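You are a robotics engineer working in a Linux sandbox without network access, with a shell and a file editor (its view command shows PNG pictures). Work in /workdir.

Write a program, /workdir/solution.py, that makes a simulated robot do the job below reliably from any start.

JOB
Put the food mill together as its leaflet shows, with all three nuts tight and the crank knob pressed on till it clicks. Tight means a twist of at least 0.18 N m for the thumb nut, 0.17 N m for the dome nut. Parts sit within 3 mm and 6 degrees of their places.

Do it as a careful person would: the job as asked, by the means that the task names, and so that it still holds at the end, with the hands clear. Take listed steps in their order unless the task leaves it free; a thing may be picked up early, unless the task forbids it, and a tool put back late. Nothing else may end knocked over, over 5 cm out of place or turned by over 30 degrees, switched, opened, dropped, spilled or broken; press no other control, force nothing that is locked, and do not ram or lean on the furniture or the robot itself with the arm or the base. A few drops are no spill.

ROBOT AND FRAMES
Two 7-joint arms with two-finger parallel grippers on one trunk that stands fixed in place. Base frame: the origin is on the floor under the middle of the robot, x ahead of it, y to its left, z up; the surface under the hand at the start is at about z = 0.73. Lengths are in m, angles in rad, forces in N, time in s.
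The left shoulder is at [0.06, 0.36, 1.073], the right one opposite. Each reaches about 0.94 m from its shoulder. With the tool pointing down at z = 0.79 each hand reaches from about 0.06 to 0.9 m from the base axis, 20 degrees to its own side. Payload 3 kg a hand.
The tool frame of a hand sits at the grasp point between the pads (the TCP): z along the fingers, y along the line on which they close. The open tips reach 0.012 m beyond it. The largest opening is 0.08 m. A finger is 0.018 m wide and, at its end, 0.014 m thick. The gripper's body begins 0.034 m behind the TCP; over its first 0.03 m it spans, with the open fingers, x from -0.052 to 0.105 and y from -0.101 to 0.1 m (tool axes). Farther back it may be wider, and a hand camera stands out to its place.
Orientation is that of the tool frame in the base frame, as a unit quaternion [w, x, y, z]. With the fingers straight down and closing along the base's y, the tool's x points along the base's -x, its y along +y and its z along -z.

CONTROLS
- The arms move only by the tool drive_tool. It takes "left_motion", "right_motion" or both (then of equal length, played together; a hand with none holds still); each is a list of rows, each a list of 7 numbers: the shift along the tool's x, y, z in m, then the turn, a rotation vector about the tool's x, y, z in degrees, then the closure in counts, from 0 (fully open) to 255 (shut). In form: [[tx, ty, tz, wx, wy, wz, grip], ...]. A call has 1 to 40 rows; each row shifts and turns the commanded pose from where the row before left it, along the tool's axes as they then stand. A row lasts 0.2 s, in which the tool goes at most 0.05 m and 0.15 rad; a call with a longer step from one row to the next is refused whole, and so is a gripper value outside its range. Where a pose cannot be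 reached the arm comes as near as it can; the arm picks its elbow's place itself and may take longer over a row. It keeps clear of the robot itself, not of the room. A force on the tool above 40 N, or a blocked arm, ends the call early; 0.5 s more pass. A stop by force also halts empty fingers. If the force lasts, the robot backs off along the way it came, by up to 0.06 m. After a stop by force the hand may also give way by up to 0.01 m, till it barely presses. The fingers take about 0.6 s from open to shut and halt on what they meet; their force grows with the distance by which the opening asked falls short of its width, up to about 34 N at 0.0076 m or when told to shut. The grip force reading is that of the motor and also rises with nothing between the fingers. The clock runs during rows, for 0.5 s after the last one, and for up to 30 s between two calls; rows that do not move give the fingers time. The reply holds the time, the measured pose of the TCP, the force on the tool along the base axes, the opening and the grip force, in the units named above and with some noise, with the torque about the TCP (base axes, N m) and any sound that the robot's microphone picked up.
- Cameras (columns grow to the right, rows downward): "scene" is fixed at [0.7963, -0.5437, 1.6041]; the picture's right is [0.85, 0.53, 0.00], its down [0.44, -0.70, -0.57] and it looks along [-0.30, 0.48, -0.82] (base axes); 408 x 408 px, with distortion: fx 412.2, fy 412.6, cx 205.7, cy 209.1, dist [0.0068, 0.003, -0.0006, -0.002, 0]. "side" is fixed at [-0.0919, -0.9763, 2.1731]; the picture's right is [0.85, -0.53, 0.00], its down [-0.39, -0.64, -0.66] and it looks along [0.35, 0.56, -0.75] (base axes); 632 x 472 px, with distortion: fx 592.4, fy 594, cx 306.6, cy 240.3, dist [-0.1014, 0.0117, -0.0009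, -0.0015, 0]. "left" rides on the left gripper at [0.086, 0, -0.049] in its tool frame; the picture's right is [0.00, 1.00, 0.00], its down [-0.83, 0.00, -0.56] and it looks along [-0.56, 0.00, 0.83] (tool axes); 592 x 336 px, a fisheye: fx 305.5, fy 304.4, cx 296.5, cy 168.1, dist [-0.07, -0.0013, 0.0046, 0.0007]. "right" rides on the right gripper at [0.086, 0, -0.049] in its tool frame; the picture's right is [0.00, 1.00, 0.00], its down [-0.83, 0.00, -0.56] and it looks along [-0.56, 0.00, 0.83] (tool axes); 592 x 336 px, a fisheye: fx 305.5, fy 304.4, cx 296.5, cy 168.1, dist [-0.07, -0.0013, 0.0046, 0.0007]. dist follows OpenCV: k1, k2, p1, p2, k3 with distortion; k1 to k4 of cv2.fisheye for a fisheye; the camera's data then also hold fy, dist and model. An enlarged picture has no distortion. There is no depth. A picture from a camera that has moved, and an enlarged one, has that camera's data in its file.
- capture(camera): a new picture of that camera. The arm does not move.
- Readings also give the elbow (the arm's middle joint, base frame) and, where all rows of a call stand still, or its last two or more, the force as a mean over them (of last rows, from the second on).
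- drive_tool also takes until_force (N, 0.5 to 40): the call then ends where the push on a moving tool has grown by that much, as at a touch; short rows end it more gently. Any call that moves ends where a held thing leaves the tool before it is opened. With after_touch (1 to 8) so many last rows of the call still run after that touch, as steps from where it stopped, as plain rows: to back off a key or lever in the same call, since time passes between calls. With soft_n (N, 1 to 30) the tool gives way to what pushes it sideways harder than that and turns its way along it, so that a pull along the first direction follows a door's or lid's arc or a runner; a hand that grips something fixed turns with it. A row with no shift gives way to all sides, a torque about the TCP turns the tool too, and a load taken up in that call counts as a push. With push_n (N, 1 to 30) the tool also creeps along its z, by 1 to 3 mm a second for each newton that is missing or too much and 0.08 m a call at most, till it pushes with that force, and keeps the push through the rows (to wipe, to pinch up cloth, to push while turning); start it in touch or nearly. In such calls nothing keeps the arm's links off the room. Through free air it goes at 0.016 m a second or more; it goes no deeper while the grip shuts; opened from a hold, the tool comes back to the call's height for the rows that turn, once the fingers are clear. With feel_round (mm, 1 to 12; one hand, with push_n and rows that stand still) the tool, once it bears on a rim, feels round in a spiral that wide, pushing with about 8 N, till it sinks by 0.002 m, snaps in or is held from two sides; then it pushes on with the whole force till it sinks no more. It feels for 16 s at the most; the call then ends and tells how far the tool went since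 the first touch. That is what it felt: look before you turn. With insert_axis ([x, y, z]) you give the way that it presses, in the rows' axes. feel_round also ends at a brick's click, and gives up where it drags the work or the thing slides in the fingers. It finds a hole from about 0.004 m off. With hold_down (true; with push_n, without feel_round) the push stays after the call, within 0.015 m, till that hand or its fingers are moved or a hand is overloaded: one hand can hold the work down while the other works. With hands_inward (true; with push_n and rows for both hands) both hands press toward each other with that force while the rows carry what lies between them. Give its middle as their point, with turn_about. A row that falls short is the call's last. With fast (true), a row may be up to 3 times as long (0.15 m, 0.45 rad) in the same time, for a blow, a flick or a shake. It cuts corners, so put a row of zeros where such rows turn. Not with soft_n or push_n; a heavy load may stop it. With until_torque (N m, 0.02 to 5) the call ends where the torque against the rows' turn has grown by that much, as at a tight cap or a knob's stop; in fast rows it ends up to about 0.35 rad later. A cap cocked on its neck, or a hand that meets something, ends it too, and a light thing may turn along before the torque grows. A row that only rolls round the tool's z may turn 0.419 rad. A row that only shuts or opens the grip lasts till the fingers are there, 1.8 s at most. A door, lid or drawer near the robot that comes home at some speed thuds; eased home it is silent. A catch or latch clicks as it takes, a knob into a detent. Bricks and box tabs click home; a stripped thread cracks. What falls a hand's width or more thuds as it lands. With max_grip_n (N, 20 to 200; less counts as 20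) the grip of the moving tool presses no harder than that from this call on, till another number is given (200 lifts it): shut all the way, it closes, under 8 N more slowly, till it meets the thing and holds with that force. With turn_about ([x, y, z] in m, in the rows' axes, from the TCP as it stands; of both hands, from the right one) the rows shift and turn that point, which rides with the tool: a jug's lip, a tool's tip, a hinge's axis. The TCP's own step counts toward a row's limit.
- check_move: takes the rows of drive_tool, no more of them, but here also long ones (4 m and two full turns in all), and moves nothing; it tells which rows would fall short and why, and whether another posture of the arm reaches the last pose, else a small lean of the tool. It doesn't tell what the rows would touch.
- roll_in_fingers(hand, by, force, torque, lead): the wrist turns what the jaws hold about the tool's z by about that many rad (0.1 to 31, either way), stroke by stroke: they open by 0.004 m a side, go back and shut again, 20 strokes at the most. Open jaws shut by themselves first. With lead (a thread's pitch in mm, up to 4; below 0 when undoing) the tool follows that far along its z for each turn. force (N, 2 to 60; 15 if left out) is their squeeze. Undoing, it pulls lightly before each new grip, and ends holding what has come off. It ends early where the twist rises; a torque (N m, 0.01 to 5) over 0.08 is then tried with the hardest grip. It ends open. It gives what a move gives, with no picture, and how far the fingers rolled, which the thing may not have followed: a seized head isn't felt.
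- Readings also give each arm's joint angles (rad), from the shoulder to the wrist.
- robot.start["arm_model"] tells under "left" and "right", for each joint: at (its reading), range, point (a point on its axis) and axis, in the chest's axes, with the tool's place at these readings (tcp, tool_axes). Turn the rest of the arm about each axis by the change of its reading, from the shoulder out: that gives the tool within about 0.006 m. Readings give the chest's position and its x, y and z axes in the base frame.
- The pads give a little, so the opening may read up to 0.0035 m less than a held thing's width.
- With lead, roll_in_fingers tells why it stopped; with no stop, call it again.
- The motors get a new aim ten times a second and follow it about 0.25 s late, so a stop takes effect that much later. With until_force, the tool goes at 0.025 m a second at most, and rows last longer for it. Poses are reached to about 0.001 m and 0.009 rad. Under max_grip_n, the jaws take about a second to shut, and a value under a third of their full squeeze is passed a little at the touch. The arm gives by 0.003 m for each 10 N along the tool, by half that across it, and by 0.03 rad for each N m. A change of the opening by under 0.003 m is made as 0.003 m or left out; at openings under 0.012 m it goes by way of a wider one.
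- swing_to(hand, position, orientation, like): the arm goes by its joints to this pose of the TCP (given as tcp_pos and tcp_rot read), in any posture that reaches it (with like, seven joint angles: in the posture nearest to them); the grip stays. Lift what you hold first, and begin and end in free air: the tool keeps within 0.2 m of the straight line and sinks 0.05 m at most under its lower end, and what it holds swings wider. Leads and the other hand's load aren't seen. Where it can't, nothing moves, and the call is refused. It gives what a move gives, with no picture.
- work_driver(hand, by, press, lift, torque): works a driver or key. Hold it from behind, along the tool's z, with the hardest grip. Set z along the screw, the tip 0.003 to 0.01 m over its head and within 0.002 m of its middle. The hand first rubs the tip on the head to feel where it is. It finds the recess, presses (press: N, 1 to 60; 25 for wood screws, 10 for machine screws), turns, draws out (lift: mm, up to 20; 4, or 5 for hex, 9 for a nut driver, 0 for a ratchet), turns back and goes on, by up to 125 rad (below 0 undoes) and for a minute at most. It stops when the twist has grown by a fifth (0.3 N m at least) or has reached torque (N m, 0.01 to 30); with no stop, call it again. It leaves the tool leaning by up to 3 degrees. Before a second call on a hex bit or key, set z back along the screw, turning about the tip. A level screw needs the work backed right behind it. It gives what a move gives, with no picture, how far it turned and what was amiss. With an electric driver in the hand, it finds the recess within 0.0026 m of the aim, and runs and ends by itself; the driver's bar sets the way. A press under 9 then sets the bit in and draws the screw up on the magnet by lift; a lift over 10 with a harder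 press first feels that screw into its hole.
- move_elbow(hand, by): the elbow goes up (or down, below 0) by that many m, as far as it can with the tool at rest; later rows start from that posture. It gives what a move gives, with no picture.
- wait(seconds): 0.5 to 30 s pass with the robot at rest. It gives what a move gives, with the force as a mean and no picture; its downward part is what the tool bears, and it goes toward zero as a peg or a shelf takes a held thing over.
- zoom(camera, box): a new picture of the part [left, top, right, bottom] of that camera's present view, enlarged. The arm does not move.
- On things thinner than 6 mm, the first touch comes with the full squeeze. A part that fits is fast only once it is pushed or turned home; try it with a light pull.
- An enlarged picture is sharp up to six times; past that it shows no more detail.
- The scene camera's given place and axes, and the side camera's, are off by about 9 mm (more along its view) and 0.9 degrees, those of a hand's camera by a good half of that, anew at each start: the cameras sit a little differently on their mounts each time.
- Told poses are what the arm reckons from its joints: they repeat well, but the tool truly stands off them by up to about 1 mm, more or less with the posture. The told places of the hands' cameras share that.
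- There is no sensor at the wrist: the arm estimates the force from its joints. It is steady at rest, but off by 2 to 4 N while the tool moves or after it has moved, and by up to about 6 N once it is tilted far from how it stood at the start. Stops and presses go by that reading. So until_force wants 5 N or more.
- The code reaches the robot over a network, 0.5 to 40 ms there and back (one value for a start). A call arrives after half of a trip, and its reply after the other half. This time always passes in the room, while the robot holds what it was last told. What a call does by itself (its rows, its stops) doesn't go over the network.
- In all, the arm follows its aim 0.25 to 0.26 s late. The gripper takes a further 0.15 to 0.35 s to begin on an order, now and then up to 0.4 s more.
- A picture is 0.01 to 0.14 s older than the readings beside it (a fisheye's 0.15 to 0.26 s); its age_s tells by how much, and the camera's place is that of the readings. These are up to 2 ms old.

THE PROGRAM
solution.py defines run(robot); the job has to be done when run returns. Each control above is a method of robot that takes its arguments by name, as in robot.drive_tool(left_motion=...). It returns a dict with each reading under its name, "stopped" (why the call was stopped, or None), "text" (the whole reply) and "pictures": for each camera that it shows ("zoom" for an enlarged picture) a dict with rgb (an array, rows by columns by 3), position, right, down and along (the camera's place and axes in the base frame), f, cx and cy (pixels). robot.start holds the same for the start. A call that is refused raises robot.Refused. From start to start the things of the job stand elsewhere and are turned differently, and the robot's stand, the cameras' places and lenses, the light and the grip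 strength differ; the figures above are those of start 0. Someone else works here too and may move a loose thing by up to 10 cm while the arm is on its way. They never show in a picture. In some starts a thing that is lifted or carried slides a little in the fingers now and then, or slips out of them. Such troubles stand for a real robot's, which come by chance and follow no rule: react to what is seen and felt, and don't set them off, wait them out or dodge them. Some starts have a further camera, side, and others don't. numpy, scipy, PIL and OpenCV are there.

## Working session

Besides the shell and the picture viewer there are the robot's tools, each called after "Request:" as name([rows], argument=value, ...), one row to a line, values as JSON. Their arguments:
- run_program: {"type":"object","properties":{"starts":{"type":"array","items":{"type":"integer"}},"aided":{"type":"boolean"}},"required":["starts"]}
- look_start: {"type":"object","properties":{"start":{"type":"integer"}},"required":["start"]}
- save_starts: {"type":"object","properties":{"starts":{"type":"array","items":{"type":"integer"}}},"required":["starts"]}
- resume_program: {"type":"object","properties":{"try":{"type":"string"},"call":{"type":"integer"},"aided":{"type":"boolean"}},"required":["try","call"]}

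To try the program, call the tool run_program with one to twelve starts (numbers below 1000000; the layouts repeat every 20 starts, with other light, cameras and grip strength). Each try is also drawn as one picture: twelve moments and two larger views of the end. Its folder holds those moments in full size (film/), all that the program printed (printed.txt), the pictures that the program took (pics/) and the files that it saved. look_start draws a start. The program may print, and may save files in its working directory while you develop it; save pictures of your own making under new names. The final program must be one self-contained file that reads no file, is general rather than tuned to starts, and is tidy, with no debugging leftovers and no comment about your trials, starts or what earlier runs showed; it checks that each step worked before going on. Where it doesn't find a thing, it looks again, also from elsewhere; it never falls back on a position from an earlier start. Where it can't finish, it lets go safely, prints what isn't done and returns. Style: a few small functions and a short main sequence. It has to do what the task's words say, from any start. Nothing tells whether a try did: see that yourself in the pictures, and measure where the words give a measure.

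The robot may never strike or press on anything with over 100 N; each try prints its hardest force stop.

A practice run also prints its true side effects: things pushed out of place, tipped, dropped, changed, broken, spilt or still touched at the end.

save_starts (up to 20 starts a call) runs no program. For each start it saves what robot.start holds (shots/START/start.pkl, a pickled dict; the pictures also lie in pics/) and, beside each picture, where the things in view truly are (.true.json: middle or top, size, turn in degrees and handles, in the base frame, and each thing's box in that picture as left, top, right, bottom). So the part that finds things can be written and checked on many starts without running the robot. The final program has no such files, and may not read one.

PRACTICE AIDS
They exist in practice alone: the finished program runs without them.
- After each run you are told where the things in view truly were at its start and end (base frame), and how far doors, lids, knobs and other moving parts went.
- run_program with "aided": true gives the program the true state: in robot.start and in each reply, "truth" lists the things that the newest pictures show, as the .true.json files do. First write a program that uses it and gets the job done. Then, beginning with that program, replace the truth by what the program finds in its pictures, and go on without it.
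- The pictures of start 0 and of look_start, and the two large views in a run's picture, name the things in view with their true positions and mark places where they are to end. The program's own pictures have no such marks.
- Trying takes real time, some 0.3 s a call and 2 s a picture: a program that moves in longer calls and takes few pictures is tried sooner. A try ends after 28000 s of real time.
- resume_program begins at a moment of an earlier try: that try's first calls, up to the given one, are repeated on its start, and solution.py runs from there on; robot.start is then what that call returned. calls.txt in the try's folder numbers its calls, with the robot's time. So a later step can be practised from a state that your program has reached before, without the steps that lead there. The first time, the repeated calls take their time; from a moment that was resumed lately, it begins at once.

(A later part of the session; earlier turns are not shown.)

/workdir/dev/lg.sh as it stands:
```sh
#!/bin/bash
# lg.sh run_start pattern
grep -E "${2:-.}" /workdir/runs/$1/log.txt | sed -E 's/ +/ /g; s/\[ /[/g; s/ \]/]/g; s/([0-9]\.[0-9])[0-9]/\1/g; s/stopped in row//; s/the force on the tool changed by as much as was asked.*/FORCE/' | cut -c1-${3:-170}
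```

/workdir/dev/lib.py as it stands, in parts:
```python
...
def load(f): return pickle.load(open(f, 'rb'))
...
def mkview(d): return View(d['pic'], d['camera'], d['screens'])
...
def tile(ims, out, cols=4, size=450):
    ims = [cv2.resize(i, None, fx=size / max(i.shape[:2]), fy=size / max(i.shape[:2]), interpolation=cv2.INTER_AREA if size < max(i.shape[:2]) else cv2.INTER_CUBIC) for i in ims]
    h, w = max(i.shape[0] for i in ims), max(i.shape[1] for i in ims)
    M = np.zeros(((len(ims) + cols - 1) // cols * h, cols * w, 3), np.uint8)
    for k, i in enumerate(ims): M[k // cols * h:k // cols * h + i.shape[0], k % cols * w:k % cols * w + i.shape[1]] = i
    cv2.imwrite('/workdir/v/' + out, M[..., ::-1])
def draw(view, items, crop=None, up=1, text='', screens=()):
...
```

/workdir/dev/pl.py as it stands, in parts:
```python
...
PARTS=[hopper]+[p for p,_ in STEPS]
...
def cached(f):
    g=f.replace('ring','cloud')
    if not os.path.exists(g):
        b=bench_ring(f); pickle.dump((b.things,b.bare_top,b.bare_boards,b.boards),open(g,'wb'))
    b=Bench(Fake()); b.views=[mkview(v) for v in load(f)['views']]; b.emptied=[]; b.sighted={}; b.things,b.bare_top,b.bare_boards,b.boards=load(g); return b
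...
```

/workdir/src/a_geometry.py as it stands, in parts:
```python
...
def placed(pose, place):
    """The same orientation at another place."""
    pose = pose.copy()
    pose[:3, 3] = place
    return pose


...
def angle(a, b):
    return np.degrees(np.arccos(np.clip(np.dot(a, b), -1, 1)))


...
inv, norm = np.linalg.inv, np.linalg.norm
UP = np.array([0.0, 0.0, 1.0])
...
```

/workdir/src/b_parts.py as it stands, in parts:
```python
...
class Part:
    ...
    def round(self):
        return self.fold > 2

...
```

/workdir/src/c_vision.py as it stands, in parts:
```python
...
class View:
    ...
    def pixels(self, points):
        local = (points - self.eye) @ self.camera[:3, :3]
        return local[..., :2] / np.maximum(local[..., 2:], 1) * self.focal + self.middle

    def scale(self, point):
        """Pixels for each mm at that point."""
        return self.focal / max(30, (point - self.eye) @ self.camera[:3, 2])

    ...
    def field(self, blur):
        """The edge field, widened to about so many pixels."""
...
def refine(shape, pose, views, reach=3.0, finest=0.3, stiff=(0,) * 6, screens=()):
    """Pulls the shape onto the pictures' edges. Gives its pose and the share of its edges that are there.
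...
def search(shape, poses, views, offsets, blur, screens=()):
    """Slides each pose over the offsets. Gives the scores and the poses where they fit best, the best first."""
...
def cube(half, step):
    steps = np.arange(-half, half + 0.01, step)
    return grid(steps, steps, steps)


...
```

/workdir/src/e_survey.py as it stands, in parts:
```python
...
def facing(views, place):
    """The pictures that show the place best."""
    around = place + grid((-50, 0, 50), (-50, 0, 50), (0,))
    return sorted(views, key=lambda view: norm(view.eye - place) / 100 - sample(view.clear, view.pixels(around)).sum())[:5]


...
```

```bash
cd /workdir && dev/lg.sh 022_start49 "." 220 | head -70; echo; dev/lg.sh 022_start57 "." 220 | sed -n '/measure crank/,$p' | head -90
```

```text
[55] board [626.2 124.0 739.2]/[-0. 0. 1.2] 0.6
[55] dump ring 1
[55] sightings paddle rotor [(0.8, 722, 51, 793), (0.4, 757, 65, 765), (0.4, 636, -298, 757)]
[55] sightings hopper [(0.7, 644, -169, 729), (0.7, 644, -169, 729), (0.2, 192, -285, 716)]
[93] mill [644.2 -169.8 729.8]/[0. 0. 7.2] 0.8 #2
[93] sightings sieve disc [(0.9, 719, 201, 751), (0.5, 711, 216, 757), (0.4, 724, 48, 749)]
[113] inspect sieve disc [719.0 201.2 750.5]/[0. 0.2 -16.8] 0.8 tilt 0.1 [719.0 201.1 750.6]/[0.3 0.1 178.8] #3
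[113] plan fit left 8.6 0.9 -5 18 (-16.8 [-1.3 -4.6 0.]) 0
[113] planned 4 13.1
[132] pregrasp sieve disc [719.0 201.0 750.6]/[-0. 0.3 -16.9] 0.9 [-0.0 -0.2 0.1] [0.3 -0.8 -0.6] #5
[138] at grasp [0.0 -0.2 -0.5]/[0. 0.1 0.3]
[142] in hand sieve disc [719.2 200.3 779.9]/[0.1 0. -16.8] 0.8 [-0.5 -0.5 0.8]/[-0.1 -0.1 0.] 16.7 #6
[144] HEARD thud
[144] stopped left [718.4 201.3 927.3]/[26. 173.2 -1.1]  5 (left hand): the held thing left the tool; the commanded pose is now the 
[144] TROUBLE the sieve disc has slipped out of the fingers
[154] inspect sieve disc [720. 202.3 750.0]/[-0.2 0.3 69.9] 0.8 tilt 0.3 [719.0 201.2 750.5]/[0. 0.2 -16.8] #7
[154] plan fit left 8.7 1.1 -5 18 (-20.0 [-2.0 -4.5 0.]) 0
[154] planned 8 13.1
[174] pregrasp sieve disc [719.9 202.1 750.0]/[-0.1 0.1 70.9] 0.9 [-0.0 -0.2 -0.0] [-0.1 -0.1 0.1] #9
[180] at grasp [-0.7 0.3 0.9]/[0.1 0. 0.]
[184] in hand sieve disc [719.7 202.3 779.8]/[0.1 -0. 69.8] 0.9 [0.1 0.1 0.1]/[-0.4 0. 0.] 16.7 #10
[188] stopped left [656.4 -113.4 954.5]/[70.8 160.6 -3.7]  15 (left hand): the held thing left the tool; the commanded pose is now the
[188] TROUBLE the sieve disc has slipped out of the fingers
[200] inspect sieve disc [700.0 215.1 756.2]/[-6.4 23.6 29.9] 0.2 tilt 24.1 [720. 202.3 750.0]/[-0.2 0.3 69.9] #11
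[249] board [626.1 124.2 739.0]/[-0. 0. 1.3] 0.7
[249] dump ring 12
[249] sightings paddle rotor [(0.7, 722, 51, 792), (0.4, 482, 278, 772), (0.4, 635, -299, 760)]
[249] sightings sieve disc [(0.4, 724, 48, 751), (0.3, 658, -177, 747), (0.3, 694, -393, 732)]
[293] inspect sieve disc [724.6 49.4 749.0]/[-3.6 16.9 23.9] 0.2 tilt 17.1 [724.2 47.6 750.9]/[-6.5 15.3 1.3] #13
[307] inspect sieve disc [650.2 -177.8 740.7]/[-10. 7.4 106.9] 0.3 tilt 10.7 [658.1 -177.3 746.9]/[-11.7 5.5 89.1] #14
[317] inspect sieve disc [694.3 -390.9 730.6]/[30.2 8.3 -146.7] 0.2 tilt 23.3 [693.9 -392.9 732.2]/[0.1 -3.5 2.5] #15
[317] TROUBLE the sieve disc is nowhere to be seen
[331] inspect sieve disc [699.4 212.0 736.7]/[-0.4 8.5 5.3] 0.2 tilt 8.4 [720. 202.3 750.0]/[-0.2 0.3 69.9] #16
[384] board [625.8 124.0 739.0]/[-0. 0. 1.2] 0.7
[384] dump ring 17
[384] sightings paddle rotor [(0.7, 722, 51, 792), (0.4, 483, 282, 773), (0.3, 478, 259, 764)]
[384] sightings sieve disc [(0.4, 725, 48, 755), (0.3, 658, -182, 748), (0.2, 625, -401, 758)]
[428] inspect sieve disc [726.5 50.1 766.6]/[-11.7 11.1 92.5] 0.3 tilt 14.4 [724.6 47.9 755.0]/[-4.2 16.1 47.5] #18
[442] inspect sieve disc [662.3 -162.7 735.5]/[3.7 1.2 -144.1] 0.3 tilt 2.9 [658.3 -181.7 747.5]/[-0.2 8.7 3.] #19
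[453] inspect sieve disc [634.0 -411.5 773.8]/[25.3 0.4 -176.6] 0.2 tilt 16.3 [625.1 -400.6 758.0]/[-10.4 2. 125.6] #20
[453] TROUBLE the sieve disc is nowhere to be seen
[467] inspect sieve disc [739.4 215.5 740.6]/[-0.3 8.8 4.2] 0.2 tilt 8.8 [720. 202.3 750.0]/[-0.2 0.3 69.9] #21
[515] board [625.8 124.0 739.0]/[-0. 0. 1.3] 0.7
[515] dump ring 22
[515] sightings paddle rotor [(0.8, 722, 51, 792), (0.4, 484, 280, 775), (0.2, 476, 362, 770)]
[515] sightings sieve disc [(0.4, 725, 48, 755), (0.3, 657, -173, 757), (0.2, 625, -401, 759)]
[559] inspect sieve disc [727.0 50.6 765.2]/[-12. 13.2 84.2] 0.3 tilt 16.2 [724.5 48.0 754.9]/[-9.6 12.3 -1.6] #23
[573] inspect sieve disc [643.2 -176.4 760.9]/[11.1 10.7 -91.5] 0.4 tilt 13.8 [657.3 -172.6 756.5]/[-20.1 20.5 88.7] #24
[584] inspect sieve disc [628.0 -409.2 769.0]/[5.9 14.8 -43.2] 0.2 tilt 15.5 [625.3 -401.4 758.7]/[-32.9 6.8 144.9] #25
[584] TROUBLE the sieve disc is nowhere to be seen
[597] inspect sieve disc [700.5 212.7 734.5]/[-0.3 2.3 15.2] 0.2 tilt 2.2 [720. 202.3 750.0]/[-0.2 0.3 69.9] #26
[645] board [625.8 123.9 739.]/[-0. 0. 1.3] 0.7
[645] dump ring 27
[645] sightings paddle rotor [(0.8, 722, 51, 792), (0.4, 473, 263, 759), (0.4, 834, 270, 756)]
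[645] sightings sieve disc [(0.4, 722, 51, 746), (0.3, 661, -178, 750), (0.3, 695, -393, 730)]
[689] inspect sieve disc [725.5 49.8 754.1]/[-5.8 14.7 43.1] 0.3 tilt 15.4 [722.3 51.0 746.0]/[-5.1 7.2 -2.4] #28
[703] inspect sieve disc [650.2 -176.8 742.6]/[-7. 6.3 96.] 0.3 tilt 8.3 [660.6 -178.2 750.2]/[0.2 13.2 3.7] #29
[713] inspect sieve disc [697.2 -387.0 714.2]/[37.9 0.9 -173.1] 0.2 tilt 24.6 [695.1 -393.2 730.2]/[0.4 -3.4 -1.1] #30
[713] TROUBLE the sieve disc is nowhere to be seen
[726] inspect sieve disc [734.9 201.0 751.7]/[0.5 16.8 -3.4] 0.2 tilt 16.8 [720. 202.3 750.0]/[-0.2 0.3 69.9] #31
[779] board [625.8 123.9 739.0]/[-0. 0. 1.2] 0.7
[779] dump ring 32
[779] sightings paddle rotor [(0.8, 722, 51, 792), (0.4, 473, 280, 759), (0.4, 485, 276, 776)]
[779] sightings sieve disc [(0.4, 723, 48, 744), (0.3, 660, -178, 753), (0.3, 551, 458, 748)]
[823] inspect sieve disc [726.3 48.1 756.9]/[-8.2 16.4 52.5] 0.3 tilt 17.7 [722.9 47.9 743.5]/[5. 11.5 1.2] #33
[837] inspect sieve disc [663.6 -161.7 733.7]/[-2.5 0. 178.1] 0.3 tilt 1.6 [659.8 -178.4 752.6]/[0.9 3.1 2.6] #34
[851] inspect sieve disc [549.6 455.9 743.5]/[-12. 12.9 85.2] 0.2 tilt 16.0 [551.1 457.9 747.9]/[-2.7 6.8 2.8] #35
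[851] TROUBLE the sieve disc is nowhere to be seen

[1193] measure crank arm [374.3 -250.6 874.7]/[10.8 -0. -173.8] 0.9 [1.8 -0.0 1.7] [1.5 0.3 -2.3]/[0.2 7.1 0.7] #67
[1206] mill [408.5 -247.4 729.9]/[-0. -0. -174.9] 0.8 #68
[1206] measure paddle rotor [408.3 -247.2 830.9]/[0.6 -0.8 -84.8] 0.8 [0.0 -0.3 -1.0] [0.0 -0.3 -1.0]/[0.8 -0.2 0.1] #69
[1206] sightings dome nut [(0.8, 259, 116, 743)]
[1223] inspect dome nut [258.0 113.5 741.6]/[37.2 48.6 -68.2] 0.5 tilt 57.2 [259.4 115.5 743.1]/[13.7 29.3 17.2] #70
[1282] board [430.8 49.7 739.2]/[-0. -0. -0.1] 0.8
[1282] dump ring 71
[1282] sightings dome nut [(0.8, 259, 116, 743)]
[1302] inspect dome nut [258.1 116. 742.9]/[-0.4 22.6 2.] 0.5 tilt 22.6 [259.3 115.6 743.0]/[7.1 30.1 -6.6] #72
[1302] TROUBLE the dome nut is nowhere to be seen
[1317] mill [408.4 -247.4 729.7]/[-0. -0. -175.] 0.8 #73
[1317] measure paddle rotor [408.2 -247.2 830.5]/[0.5 -0.8 -84.9] 0.8 [-0.0 -0.3 -1.2] [-0.0 -0.3 -1.2]/[0.9 -0.2 0.1] #74
[1332] inspect dome nut [258.6 115.6 743.5]/[1.8 23.3 -8.6] 0.5 tilt 23.3 [259.3 115.6 743.0]/[7.1 30.1 -6.6] #75
[1390] board [430.8 49.7 739.2]/[-0. -0. -0.] 0.8
[1390] dump ring 76
[1390] sightings dome nut [(0.8, 259, 116, 743)]
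[1407] inspect dome nut [258.6 115.9 743.2]/[-1.5 26.9 6.1] 0.6 tilt 26.9 [259.3 115.6 743.2]/[10.3 29.6 8.2] #77
[1407] plan fit right 54.5 54.3 0 24.5 (6.2 [-2.9 26.7 0.]) 0
[1407] planned 78 2.6
[1420] pregrasp dome nut [258.2 116.0 742.8]/[32.8 19.5 125.3] 0.5 [-0.4 0.1 -0.4] [0.0 -0.0 -0.4] #79
[1425] stopped right [263.1 116.8 754.7]/[8.2 -152.9 2.4]  13 (right hand): FORCE
[1425] at grasp [-0.4 0.1 -4.9]/[0.3 -0. 0.1]
[1425] TROUBLE the fingers met something on the way to the dome nut
[1438] mill [408.6 -247.2 729.9]/[-0. -0. -174.9] 0.8 #80
[1438] measure paddle rotor [408.4 -247.1 831.1]/[0.5 -0.8 -84.8] 0.8 [0.0 -0.3 -0.8] [0.0 -0.3 -0.8]/[0.8 -0.2 0.1] #81
[1454] inspect dome nut [258.5 115.9 742.9]/[1.6 21.7 -8.3] 0.5 tilt 21.7 [258.6 115.9 743.2]/[-1.5 26.9 6.1] #82
[1513] board [430.8 49.7 739.2]/[-0. -0. -0.1] 0.8
[1513] dump ring 83
[1513] sightings dome nut [(0.8, 259, 115, 743)]
[1532] inspect dome nut [258.5 115.9 737.6]/[0.8 147.1 -0.2] 0.7 tilt 147.0 [259.2 115.1 742.8]/[5.6 29.7 -33.7] #84
[1532] plan lay right 189.4 36.5 -114 24.5 (-10.8 [14.7 31.5 0.]) 0
[1532] planned 85 5.8
[1549] pregrasp dome nut [258.0 116.1 736.8]/[42.2 142.5 12.2] 0.7 [-0.5 0.1 -0.8] [0.9 0.1 -2.8] #86
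[1554] stopped right [262.5 113.6 752.7]/[-13.8 -146.1 -15.2]  13 (right hand): FORCE
[1554] at grasp [0.6 0.2 -4.4]/[0.2 -0.2 0.]
[1554] TROUBLE the fingers met something on the way to the dome nut
[1567] mill [408.6 -247.1 729.8]/[-0. -0. -175.] 0.8 #87
[1567] measure paddle rotor [408.4 -246.9 830.6]/[0.5 -0.8 -84.9] 0.8 [-0.0 -0.3 -1.2] [-0.0 -0.3 -1.2]/[0.8 -0.2 0.1] #88
[1582] inspect dome nut [258.0 114.8 742.5]/[14. 24.3 -58.8] 0.5 tilt 26.8 [258.5 115.9 737.6]/[0.8 147.1 -0.2] #89
[1641] board [430.8 49.7 739.1]/[-0. -0. -0.] 0.8
[1641] dump ring 90
[1641] sightings dome nut [(0.8, 259, 116, 743)]
[1660] inspect dome nut [259.1 115.2 743.6]/[0.3 34.9 -1.1] 0.6 tilt 34.8 [259.3 115.5 743.0]/[2.8 31.1 -21.1] #91
[1670] plan lay left 87.6 42.6 0 24.5 (-1.1 [0.6 34.8 0.]) 0
[1670] planned 92 6.6
[1680] pregrasp dome nut [259.0 115.8 742.7]/[2.6 36.8 1.8] 0.6 [-0.0 0.6 -0.9] [-0.0 0.2 -0.8] #93
[1685] stopped left [266. 115.4 755.2]/[-0.9 -145.4 -0.2]  10 (left hand): FORCE
[1685] at grasp [-0.3 -0.3 -6.5]/[0.3 -0.3 -0.3]
[1685] TROUBLE the fingers met something on the way to the dome nut
[1701] mill [408.3 -247.2 729.8]/[-0. -0. -175.] 0.8 #94
[1701] measure paddle rotor [408.1 -247.0 830.7]/[0.4 -1. -84.9] 0.8 [-0.1 -0.4 -1.1] [-0.1 -0.4 -1.1]/[0.9 -0.4 0.1] #95
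[1716] inspect dome nut [258.5 116.1 737.2]/[-1.7 146.2 0.5] 0.7 tilt 146.2 [259.1 115.2 743.6]/[0.3 34.9 -1.1] #96
[1716] plan lay right 200.7 43.8 138 24.5 (205.2 [-19.6 3.5 0.]) 0
[1716] planned 97 6.4
[1729] pregrasp dome nut [258.6 116.3 736.8]/[-9.2 143.3 0.6] 0.8 [0.1 0.1 -0.3] [-1.0 -1.3 -1.0] #98
[1734] stopped right [259. 121.1 751.7]/[157.4 35.7 -11.]  12 (right hand): FORCE
[1734] at grasp [1.1 -0.3 -4.6]/[0.2 0.1 -0.3]
[1734] TROUBLE the fingers met something on the way to the dome nut
[1749] mill [408.2 -247.1 729.8]/[-0. -0. -175.] 0.8 #99
[1749] measure paddle rotor [408.0 -246.8 830.6]/[0.5 -1.1 -85.] 0.8 [-0.1 -0.2 -1.2] [-0.1 -0.2 -1.2]/[1. -0.4 -0.] #100
[1764] inspect dome nut [258.5 115.5 738.1]/[-0.2 146.4 0.1] 0.7 tilt 146.3 [258.5 116.1 737.2]/[-1.7 146.2 0.5] #101
[1764] plan lay right 204.6 49.8 126 24.5 (169.1 [12.2 19.1 0.]) 0
[1764] planned 102 6.3
[1777] pregrasp dome nut [258.3 115.8 737.5]/[52.1 139.4 15.] 0.8 [-0.1 0.2 -0.5] [-1.4 0.4 -0.5] #103
[1782] stopped right [260. 114.6 752.1]/[-166.3 15.8 29.8]  13 (right hand): FORCE
[1782] at grasp [-0.6 -0.8 -2.5]/[0. 0. 0.]
[1786] in hand dome nut [248.5 119.6 766.6]/[-1.1 157.2 2.7] 0.8 [-6.3 -1.8 4.0]/[-0.5 -11. 0.7] 23.0 #104
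[1803] laid [480.4 0.0 748.2]/[108.8 43.9 -122.3] [-0.2 -0.2 -4.2] (30.0 [-25. 43.3 0.])
[1817] inspect dome nut [477.2 3.0 750.3]/[37.5 21.4 -115.9] 0.4 tilt 35.8 [480.4 0.0 748.2]/[108.8 43.9 -122.3] #105
[1876] board [430.8 49.4 739.1]/[-0. -0. 0.] 0.8
[1876] dump ring 106
[1876] sightings dome nut [(0.7, 477, 3, 755)]
[1892] inspect dome nut [479.1 4.0 747.5]/[49.6 19.2 -130.1] 0.4 tilt 41.7 [476.6 2.5 754.7]/[23.4 5.1 -168.] #107
[1892] TROUBLE the dome nut is nowhere to be seen
[1905] mill [408.6 -247.3 729.9]/[-0. -0. -175.] 0.8 #108
[1905] measure paddle rotor [408.4 -247.0 830.8]/[0.4 -1.1 -84.8] 0.8 [-0.1 -0.4 -1.1] [-0.1 -0.4 -1.1]/[0.9 -0.5 0.1] #109
[1919] inspect dome nut [474.9 -0.5 755.4]/[39.9 20.6 -120.4] 0.4 tilt 36.6 [480.4 0.0 748.2]/[108.8 43.9 -122.3] #110
[1977] board [430.8 49.3 739.2]/[-0. -0. 0.] 0.8
[1977] dump ring 111
[1977] sightings dome nut [(0.8, 478, 2, 755)]
[1992] inspect dome nut [476.9 3.9 749.1]/[36.7 8.9 -148.8] 0.4 tilt 27.7 [477.7 2.4 754.8]/[5.2 38. 58.9] #112
[1992] TROUBLE the dome nut is nowhere to be seen
```

```bash
cd /workdir && cat dev/sh.py; cat dev/pl.py; cat dev/lib.py; python dev/sh.py a.png 340 022_start57:70 022_start57:72 022_start57:84 022_start57:98 022_start57:104 022_start57:105 022_start57:107 022_start57:67
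```

```text
import sys, cv2, numpy as np
# sh.py out width run:num ...
W=int(sys.argv[2]); ims=[]
for a in sys.argv[3:]:
    r,n=a.split(':'); im=cv2.imread(f'/workdir/runs/{r}/n{int(n):03d}.jpg'); h=W
    im=cv2.resize(im,None,fx=h/im.shape[0],fy=h/im.shape[0],interpolation=cv2.INTER_AREA); cv2.putText(im,a[4:],(4,16),0,.5,(0,255,255),1); ims.append(im)
rows=[[]]
for im in ims:
    if sum(i.shape[1] for i in rows[-1])+im.shape[1]>1400 and rows[-1]: rows.append([])
    rows[-1].append(im)
rows=[np.hstack(r) for r in rows]; w=max(r.shape[1] for r in rows)
cv2.imwrite('/workdir/v/'+sys.argv[1],np.vstack([np.pad(r,((0,0),(0,w-r.shape[1]),(0,0))) for r in rows]))
from lib import *
import pickle
def note(*a): print(*[(f'{x[:3,3]}/{rotvec(x).round(1)}' if isinstance(x,np.ndarray) and x.shape==(4,4) else x) for x in a])
import lib; lib.note=note; lib.dump=lambda *a: None
PARTS=[hopper]+[p for p,_ in STEPS]
class Fake:
    start=dict(left_tcp_pos=[.33,.5,1.1],right_tcp_pos=[.33,-.5,1.1],left_tcp_rot=[0,0,1,0],right_tcp_rot=[0,0,1,0],left_opening=.08,right_opening=.08)
    def check_move(self,**k): return dict(text='')
def bench_from(f):
    D=load(f); b=Bench(Fake()); b.things,b.boards,b.mill=D['things'].astype(float),D['boards'].astype(float),D['mill']; b.bare_top=D['top'].astype(float); b.bare_boards=D['bare'].astype(float); b.fitted={PARTS[i]:v for i,v in D['fitted'].items()}
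    return b,PARTS[D['part']],D['pose']
def bench_ring(f):
    b=Bench(Fake()); b.views=[mkview(v) for v in load(f)['views']]; b.emptied=[]; b.sighted={}
    b.bare_top,b.bare_boards,b.boards=surfaces(b.views)
    cloud = point_cloud(b.views); on_board = cKDTree(b.boards[:, :2]).query(cloud[:, :2])[0] < 6
    b.things = cloud[cloud[:, 2] > np.where(on_board, BOARD, TABLE) + 7.5]; return b
Hand.park=lambda s:None
def plan_map(b,out,marks=(),pts=None):
    im=np.full((1300,2000,3),255,np.uint8); P=lambda p:(int((560-p[1])*2),int((850-p[0])*2))
    for p in b.boards: cv2.circle(im,P(p),4,(170,210,235),-1)
    pts=b.things if pts is None else pts; pts=pts[np.argsort(pts[:,2])]
    col=cv2.applyColorMap(np.clip((pts[:,2]-730)/150*255,0,255).astype(np.uint8),cv2.COLORMAP_TURBO)[:,0]
    for p,c in zip(pts,col): cv2.circle(im,P(p),2,c.tolist(),-1)
    for p in marks: cv2.drawMarker(im,P(p),(0,0,0),cv2.MARKER_CROSS,14,1)
    cv2.imwrite('/workdir/v/'+out,cv2.resize(im,None,fx=.6,fy=.6,interpolation=cv2.INTER_AREA))
import json,re
def layout_truth(s):
    T={}
    for f in glob.glob(f'/workdir/shots/{s%20}/pics/*.true.json'):
        J=json.load(open(f)); J=J if isinstance(J,list) else J.get('things',J)
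        for t in J:
            if 'centre' in t and all(norm(np.array(t['centre'])*1000-c)>5 for c in T.get(t['name'],[])): T.setdefault(t['name'],[]).append(np.array(t['centre'])*1000)
    return T
def cached(f):
    g=f.replace('ring','cloud')
    if not os.path.exists(g):
        b=bench_ring(f); pickle.dump((b.things,b.bare_top,b.bare_boards,b.boards),open(g,'wb'))
    b=Bench(Fake()); b.views=[mkview(v) for v in load(f)['views']]; b.emptied=[]; b.sighted={}; b.things,b.bare_top,b.bare_boards,b.boards=load(g); return b
FIRST=[f'/workdir/runs/{r}/ring001.pkl' for r in '019_start16 019_start2 020_start0 020_start1 020_start10 020_start11 020_start15 020_start19 020_start6 020_start9 021_start20 021_start21 021_start24 021_start26 021_start30 021_start33 021_start35 021_start37'.split()]
import pickle, sys, time, glob, os
for f in sorted(glob.glob('/workdir/src/*.py')): exec(open(f).read())
np.set_printoptions(precision=2, suppress=True, linewidth=200)
def load(f): return pickle.load(open(f, 'rb'))
def data(s): return load(sorted(glob.glob(f'/workdir/runs/00[6-8]_start{s}/D.pkl'))[-1])
def mkview(d): return View(d['pic'], d['camera'], d['screens'])
def truth(D):
    T = {}
    for t in D['truth']:
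        if 'centre' in t: T[t['name'] + '2' * (t['name'] in T)] = t
    return T
def tile(ims, out, cols=4, size=450):
    ims = [cv2.resize(i, None, fx=size / max(i.shape[:2]), fy=size / max(i.shape[:2]), interpolation=cv2.INTER_AREA if size < max(i.shape[:2]) else cv2.INTER_CUBIC) for i in ims]
    h, w = max(i.shape[0] for i in ims), max(i.shape[1] for i in ims)
    M = np.zeros(((len(ims) + cols - 1) // cols * h, cols * w, 3), np.uint8)
    for k, i in enumerate(ims): M[k // cols * h:k // cols * h + i.shape[0], k % cols * w:k % cols * w + i.shape[1]] = i
    cv2.imwrite('/workdir/v/' + out, M[..., ::-1])
def draw(view, items, crop=None, up=1, text='', screens=()):
    im = cv2.resize(view.rgb, None, fx=up, fy=up, interpolation=cv2.INTER_CUBIC); allp = []
    for shape, pose in items:
        P = view.edges(shape, pose, screens)[0]; px = (view.pixels(P) + .5) * up - .5; allp.append(px)
        for u in px: cv2.circle(im, tuple((u * 16).astype(int)), 16, (0, 255, 0), -1, cv2.LINE_AA, 4)
    if crop and len(np.concatenate(allp)):
        a = np.concatenate(allp); c = (a.min(0) + a.max(0)) / 2; h = (a.max(0) - a.min(0)).max() / 2 * crop
        im = cv2.getRectSubPix(im, (int(2 * h), int(2 * h)), tuple(map(float, c)))
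    if text: cv2.putText(im, text, (3, int(im.shape[0] / 18)), 0, im.shape[0] / 550, (255, 255, 0), max(1, im.shape[0] // 300))
    return im
```

View /workdir/v/a.png

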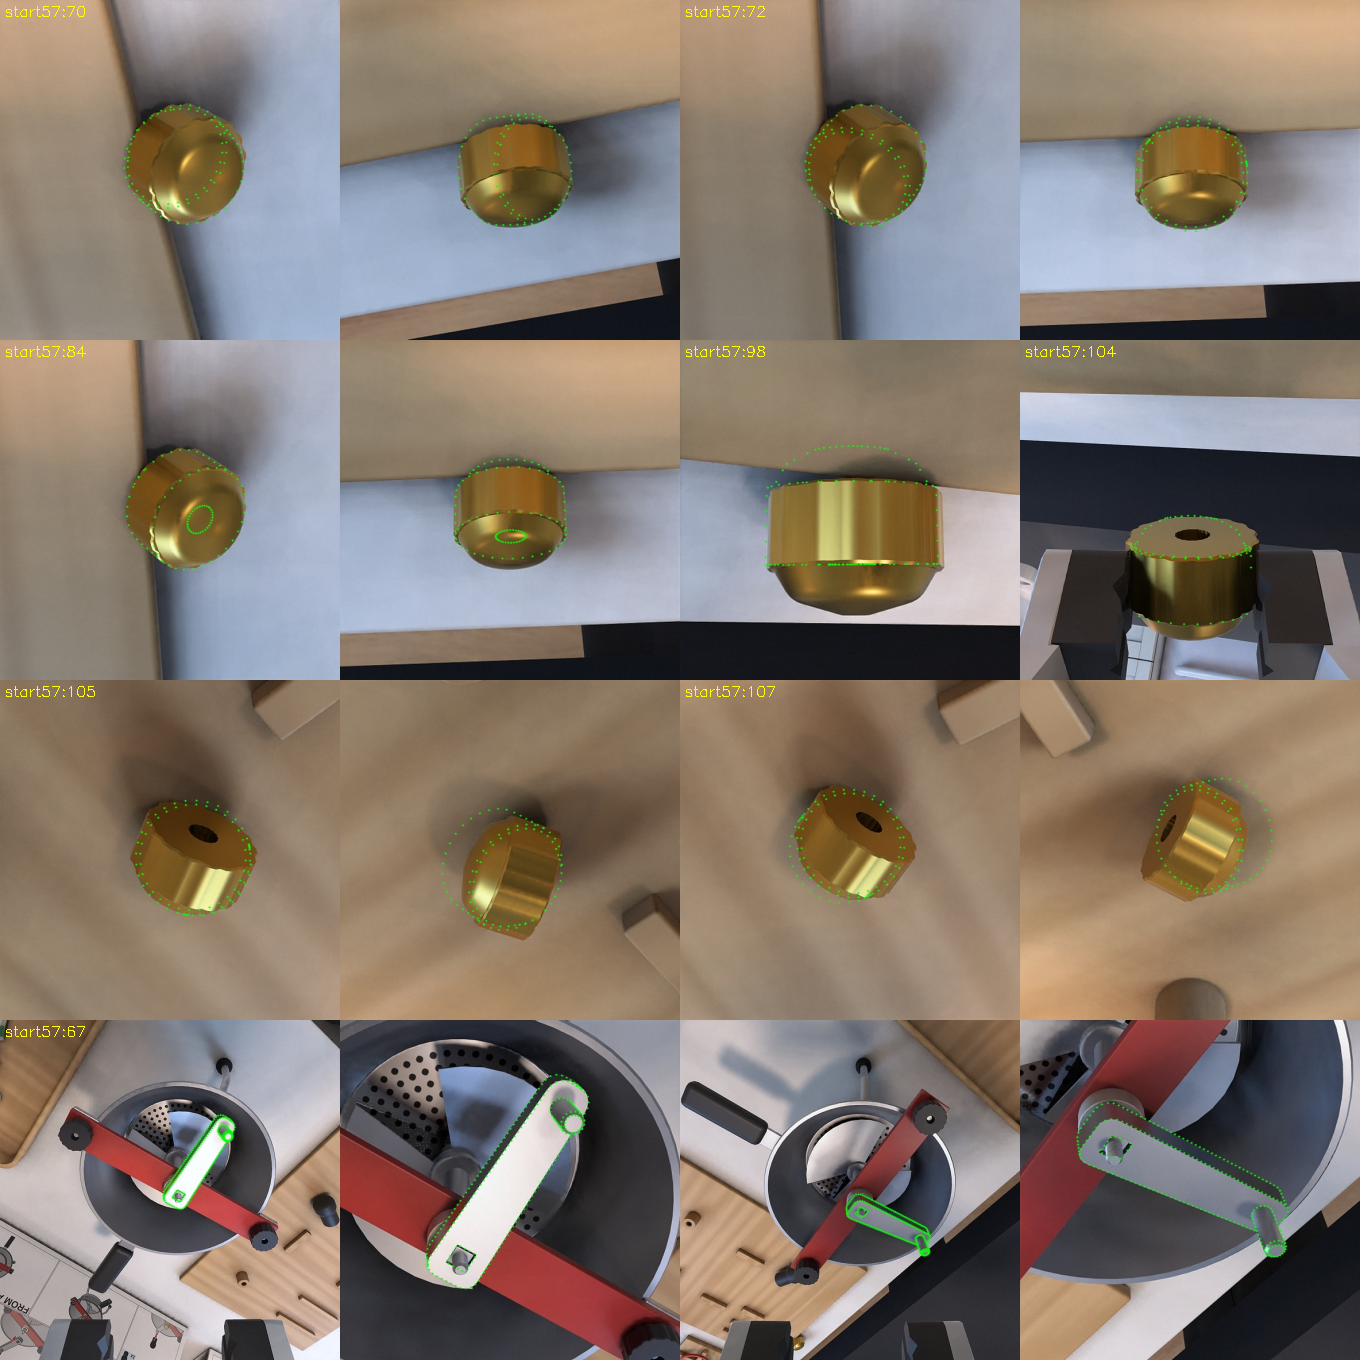

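```bash
cd /workdir/dev && cat > t30.py <<'E'
from pl import *
ims=[]
for r,n in [('022_start57',70),('022_start57',72),('022_start57',84),('022_start57',105),('022_start57',107),('022_start57',110)]:
    D=load(f'/workdir/runs/{r}/n{n:03d}.pkl'); views=[mkview(v) for v in D['views']]; guess=[a for a in D['args'] if isinstance(a,np.ndarray)][-1]
    part=dome_nut; t=time.process_time()
    poses=[placed(p,guess[:3,3]) for p in part.rests]
    found=search(part.shape,poses,views,cube(9,1.5),1.1)
    print(n,len(poses),[(round(float(s),2),round(angle(UP,p[:3,2]))) for s,p in found[:12]])
    fits=sorted([refine(part.shape,p,views,2.5,.5)[::-1] for s,p in found[:40]],key=lambda f:-f[0])
    print('   ',[(round(float(s),2),round(angle(UP,p[:3,2])),p[:3,3].round().tolist()) for s,p in fits[:8]],time.process_time()-t)
    ims+=[draw(v,[(part.shape,fits[0][1])],1.6,text=f'{n} {fits[0][0]:.2f}') for v in views]
tile(ims,'a.png',4,340)
E
OMP_NUM_THREADS=1 OPENBLAS_NUM_THREADS=1 python t30.py
```

```text
70 118 [(0.75, 18), (0.75, 18), (0.74, 36), (0.71, 36), (0.7, 144), (0.69, 144), (0.69, 36), (0.69, 36), (0.68, 18), (0.67, 0), (0.67, 54), (0.66, 36)]
    [(0.89, 31, [255.0, 116.0, 743.0]), (0.86, 31, [255.0, 116.0, 743.0]), (0.82, 31, [255.0, 116.0, 743.0]), (0.7, 148, [258.0, 116.0, 737.0]), (0.61, 56, [258.0, 114.0, 742.0]), (0.61, 36, [259.0, 115.0, 743.0]), (0.6, 129, [257.0, 118.0, 738.0]), (0.59, 115, [257.0, 119.0, 739.0])] 2.09589584
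72 118 [(0.78, 18), (0.78, 18), (0.74, 36), (0.74, 36), (0.74, 36), (0.72, 144), (0.71, 0), (0.69, 18), (0.68, 36), (0.67, 54), (0.66, 36), (0.66, 36)]
    [(0.83, 32, [255.0, 116.0, 743.0]), (0.82, 32, [255.0, 116.0, 743.0]), (0.8, 33, [255.0, 116.0, 743.0]), (0.65, 147, [258.0, 116.0, 738.0]), (0.65, 22, [258.0, 116.0, 743.0]), (0.64, 146, [259.0, 116.0, 738.0]), (0.63, 133, [256.0, 118.0, 737.0]), (0.62, 32, [259.0, 115.0, 744.0])] 1.8014334600000002
84 118 [(0.78, 18), (0.77, 18), (0.75, 36), (0.74, 36), (0.73, 36), (0.72, 144), (0.7, 0), (0.69, 36), (0.68, 18), (0.68, 54), (0.67, 36), (0.67, 162)]
    [(0.87, 32, [255.0, 116.0, 743.0]), (0.83, 32, [255.0, 116.0, 743.0]), (0.81, 32, [255.0, 116.0, 743.0]), (0.72, 151, [258.0, 116.0, 738.0]), (0.71, 147, [259.0, 116.0, 738.0]), (0.65, 34, [259.0, 115.0, 744.0]), (0.59, 132, [255.0, 118.0, 737.0]), (0.59, 39, [259.0, 116.0, 743.0])] 1.8369154699999992
105 118 [(0.64, 36), (0.64, 18), (0.63, 36), (0.62, 36), (0.61, 18), (0.6, 36), (0.58, 18), (0.57, 54), (0.57, 0), (0.55, 54), (0.55, 162), (0.54, 54)]
    [(0.51, 71, [478.0, -1.0, 753.0]), (0.48, 153, [477.0, 5.0, 745.0]), (0.48, 36, [477.0, 3.0, 750.0]), (0.47, 172, [476.0, 2.0, 748.0]), (0.46, 34, [478.0, 4.0, 749.0]), (0.45, 119, [475.0, 4.0, 749.0]), (0.45, 143, [480.0, 6.0, 745.0]), (0.45, 65, [478.0, -0.0, 753.0])] 2.1320218939999993
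107 118 [(0.76, 36), (0.75, 36), (0.71, 36), (0.68, 18), (0.68, 36), (0.68, 18), (0.66, 18), (0.64, 0), (0.63, 54), (0.63, 54), (0.62, 54), (0.62, 144)]
    [(0.52, 164, [475.0, 2.0, 749.0]), (0.5, 142, [480.0, 7.0, 745.0]), (0.5, 54, [481.0, 5.0, 744.0]), (0.49, 143, [478.0, 1.0, 749.0]), (0.49, 153, [480.0, 5.0, 743.0]), (0.48, 33, [479.0, 3.0, 748.0]), (0.48, 125, [480.0, 8.0, 744.0]), (0.48, 115, [483.0, 3.0, 744.0])] 2.155491487000001
110 118 [(0.67, 36), (0.65, 18), (0.63, 36), (0.63, 36), (0.62, 18), (0.61, 36), (0.6, 18), (0.59, 54), (0.57, 0), (0.56, 162), (0.56, 54), (0.56, 54)]
    [(0.5, 154, [475.0, 2.0, 749.0]), (0.49, 40, [478.0, 2.0, 755.0]), (0.48, 42, [478.0, 1.0, 754.0]), (0.48, 132, [477.0, 3.0, 750.0]), (0.48, 74, [478.0, -1.0, 752.0]), (0.45, 7, [476.0, 2.0, 754.0]), (0.45, 156, [476.0, 4.0, 746.0]), (0.45, 35, [478.0, 4.0, 749.0])] 2.1885335700000006
```

View /workdir/v/a.png

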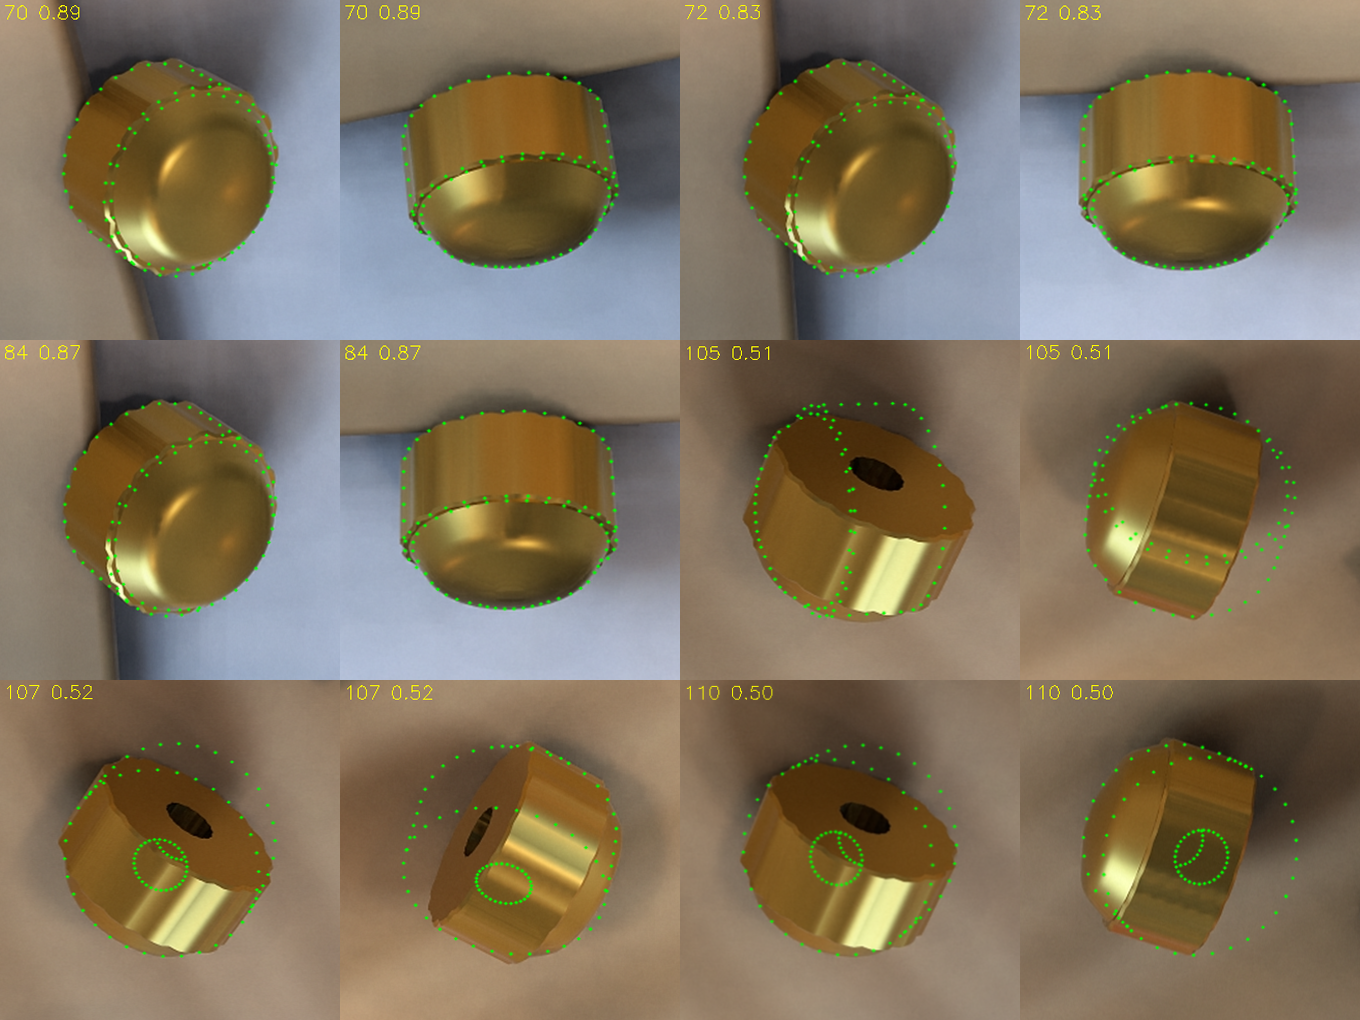

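```bash
cd /workdir/dev && cat > t31.py <<'E'
from pl import *
ims=[]
for r,n in [('022_start57',105),('022_start57',107),('022_start57',110)]:
    D=load(f'/workdir/runs/{r}/n{n:03d}.pkl'); views=[mkview(v) for v in D['views']]; guess=[a for a in D['args'] if isinstance(a,np.ndarray)][-1]
    part=dome_nut; t=time.process_time()
    poses=[placed(p,(479,4,752)) for p in part.rests]
    for blur in (1.1,):
      found=search(part.shape,poses,views,cube(3,1.5),blur)
      fits=sorted([(*refine(part.shape,p,views,3.5,.5)[::-1],s,i) for i,(s,p) in enumerate(found)],key=lambda f:-f[0])
      print(n,[(round(float(s),2),round(angle(UP,p[:3,2])),p[:3,3].round().tolist(),round(float(s0),2),i) for s,p,s0,i in fits[:6]],time.process_time()-t)
    best=fits[0][1]
    print([ round(float(search(part.shape,[best],views,cube(0,1),b)[0][0]),2) for b in (.3,.5,1.1,2)])
    ims+=[draw(v,[(part.shape,best)],1.6,text=f'{n} {fits[0][0]:.2f}') for v in views]
    for v in views:
        f=v.field(1.1*v.scale(best[:3,3])); hsv=np.dstack([(np.degrees(np.arctan2(f[...,1],f[...,0]))%360/2),np.full(f.shape[:2],255),(norm(f,axis=2)*255).clip(0,255)]).astype(np.uint8); ims.append(cv2.cvtColor(hsv,cv2.COLOR_HSV2RGB))
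tile(ims,'a.png',4,340)
E
OMP_NUM_THREADS=1 OPENBLAS_NUM_THREADS=1 python t31.py
```

```text
105 [(0.94, 89, [479.0, 4.0, 751.0], 0.22, 106), (0.92, 89, [479.0, 4.0, 751.0], 0.36, 71), (0.92, 89, [479.0, 4.0, 751.0], 0.2, 112), (0.91, 89, [479.0, 4.0, 751.0], 0.38, 64), (0.83, 91, [479.0, 4.0, 751.0], 0.36, 73), (0.56, 98, [475.0, 1.0, 752.0], 0.2, 110)] 2.621802905
[0.72, 0.76, 0.56, 0.39]
107 [(0.93, 89, [479.0, 3.0, 752.0], 0.47, 53), (0.93, 89, [479.0, 3.0, 752.0], 0.3, 99), (0.91, 89, [479.0, 3.0, 752.0], 0.49, 42), (0.91, 89, [479.0, 3.0, 752.0], 0.47, 55), (0.9, 90, [479.0, 4.0, 751.0], 0.51, 37), (0.68, 89, [473.0, 0.0, 752.0], 0.32, 95)] 2.578255127
[0.68, 0.71, 0.61, 0.51]
110 [(0.92, 89, [479.0, 4.0, 751.0], 0.45, 44), (0.91, 89, [479.0, 4.0, 751.0], 0.45, 47), (0.89, 89, [479.0, 4.0, 751.0], 0.28, 101), (0.88, 89, [479.0, 4.0, 751.0], 0.41, 57), (0.88, 89, [479.0, 4.0, 751.0], 0.22, 111), (0.86, 89, [479.0, 4.0, 751.0], 0.23, 110)] 2.185984520999999
[0.75, 0.79, 0.63, 0.48]
```

View /workdir/v/a.png

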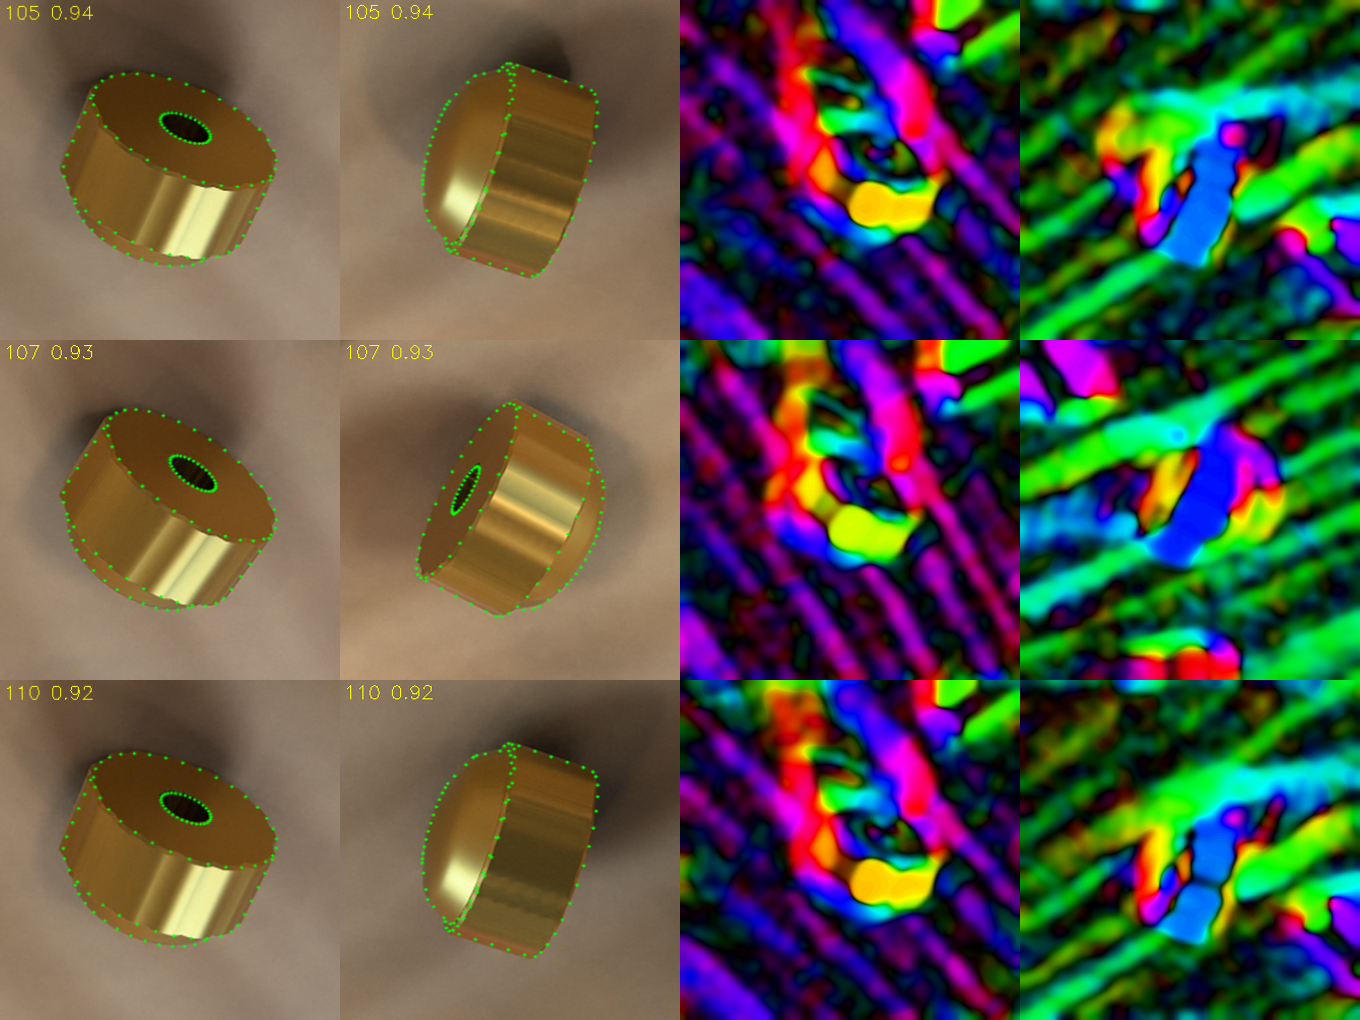

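```bash
cd /workdir/dev && cat t19.py | head -40; ls ../runs/022_start46/ring* ../runs/022_start50/ring* | head -30; cat > t32.py <<'E'
from pl import *
for p in PARTS: print(p.name,len(p.shape.points),len(p.shape.faces),len(p.rests),len(p.sketches),round(p.shape.radius))
ims=[]
for f,c in [(sorted(glob.glob('/workdir/runs/022_start46/ring*'))[2],(426,313,745)),(sorted(glob.glob('/workdir/runs/022_start50/ring*'))[1],(389,71,758)),(sorted(glob.glob('/workdir/runs/022_start49/ring*'))[1],(693,-35,740))]:
    b=cached(f); c=np.array(c,float)
    print(f,'cloud points within 45', (norm(b.things-c,axis=1)<45).sum(), 'nearest', norm(b.things-c,axis=1).min())
    for v in facing(b.views,c)[:4]:
        im=v.rgb.copy(); u=v.pixels(c); h=v.scale(c)*75
        im=cv2.resize(cv2.getRectSubPix(im,(int(2*h),int(2*h)),tuple(map(float,u))),(340,340),interpolation=cv2.INTER_CUBIC)
        for p in b.things[norm(b.things-c,axis=1)<70][::3]: cv2.circle(im,tuple(((v.pixels(p)-u+h)*170/h).astype(int)),1,(255,0,255),-1)
        ims.append(im)
tile(ims,'a.png',4,340)
E
OMP_NUM_THREADS=1 OPENBLAS_NUM_THREADS=1 python t32.py
```

```text
from pl import *
import lib; L=[]; lib.note=lambda *a:L.append(a)
def note(*a): L.append(a)
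F=FIRST[:10]+FIRST[12:13]+FIRST[16:]+['/workdir/runs/021_start26/ring072.pkl','/workdir/runs/021_start20/ring085.pkl']
for f in F[int(sys.argv[1])::2]:
    b=cached(f); s=int(re.search(r'start(\d+)',f)[1]); T=layout_truth(s); out=[]
    for part in (sieve_disc,paddle_rotor,cross_bar,crank_arm) if '001' in f else (crank_arm,):
        t=time.process_time(); S=b.sightings(part); out.append(f"{part.name[-4:]} d{norm(S[0][:3,3]-T[part.name][0]):.0f} {[x[0] for x in L[-1][2]]} {time.process_time()-t:.0f}s")
    print(s,' | '.join(out),S[0][:3,3].round() if '001' not in f else '',flush=True)
../runs/022_start46/ring001.pkl
../runs/022_start46/ring039.pkl
../runs/022_start46/ring068.pkl
../runs/022_start46/ring076.pkl
../runs/022_start46/ring084.pkl
../runs/022_start46/ring092.pkl
../runs/022_start46/ring100.pkl
../runs/022_start46/ring108.pkl
../runs/022_start46/ring116.pkl
../runs/022_start50/ring001.pkl
../runs/022_start50/ring065.pkl
../runs/022_start50/ring073.pkl
../runs/022_start50/ring081.pkl
../runs/022_start50/ring089.pkl
../runs/022_start50/ring097.pkl
../runs/022_start50/ring105.pkl
../runs/022_start50/ring113.pkl
hopper 4856 976 90 1 213
sieve disc 1088 512 25 4 60
paddle rotor 4132 576 477 27 73
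cross bar 728 208 180 45 114
bearing bush 736 448 118 13 15
thumb nut 640 384 118 13 15
thumb nut 640 384 118 13 15
crank arm 564 168 810 36 46
dome nut 800 416 118 13 15
crank knob 1248 512 71 13 24
board [479.77 150.57 739.15]/[-0. -0.  0.] 0.8490373296204138
/workdir/runs/022_start46/ring068.pkl cloud points within 45 488 nearest 3.605551275463989
board [480.65  50.12 739.5 ]/[-0.  -0.   0.1] 0.8277603376719737
/workdir/runs/022_start50/ring065.pkl cloud points within 45 266 nearest 11.575836902790225
board [626.11 124.2  739.03]/[-0.   0.   1.3] 0.703027271015416
/workdir/runs/022_start49/ring012.pkl cloud points within 45 0 nearest 54.286278192559855
```

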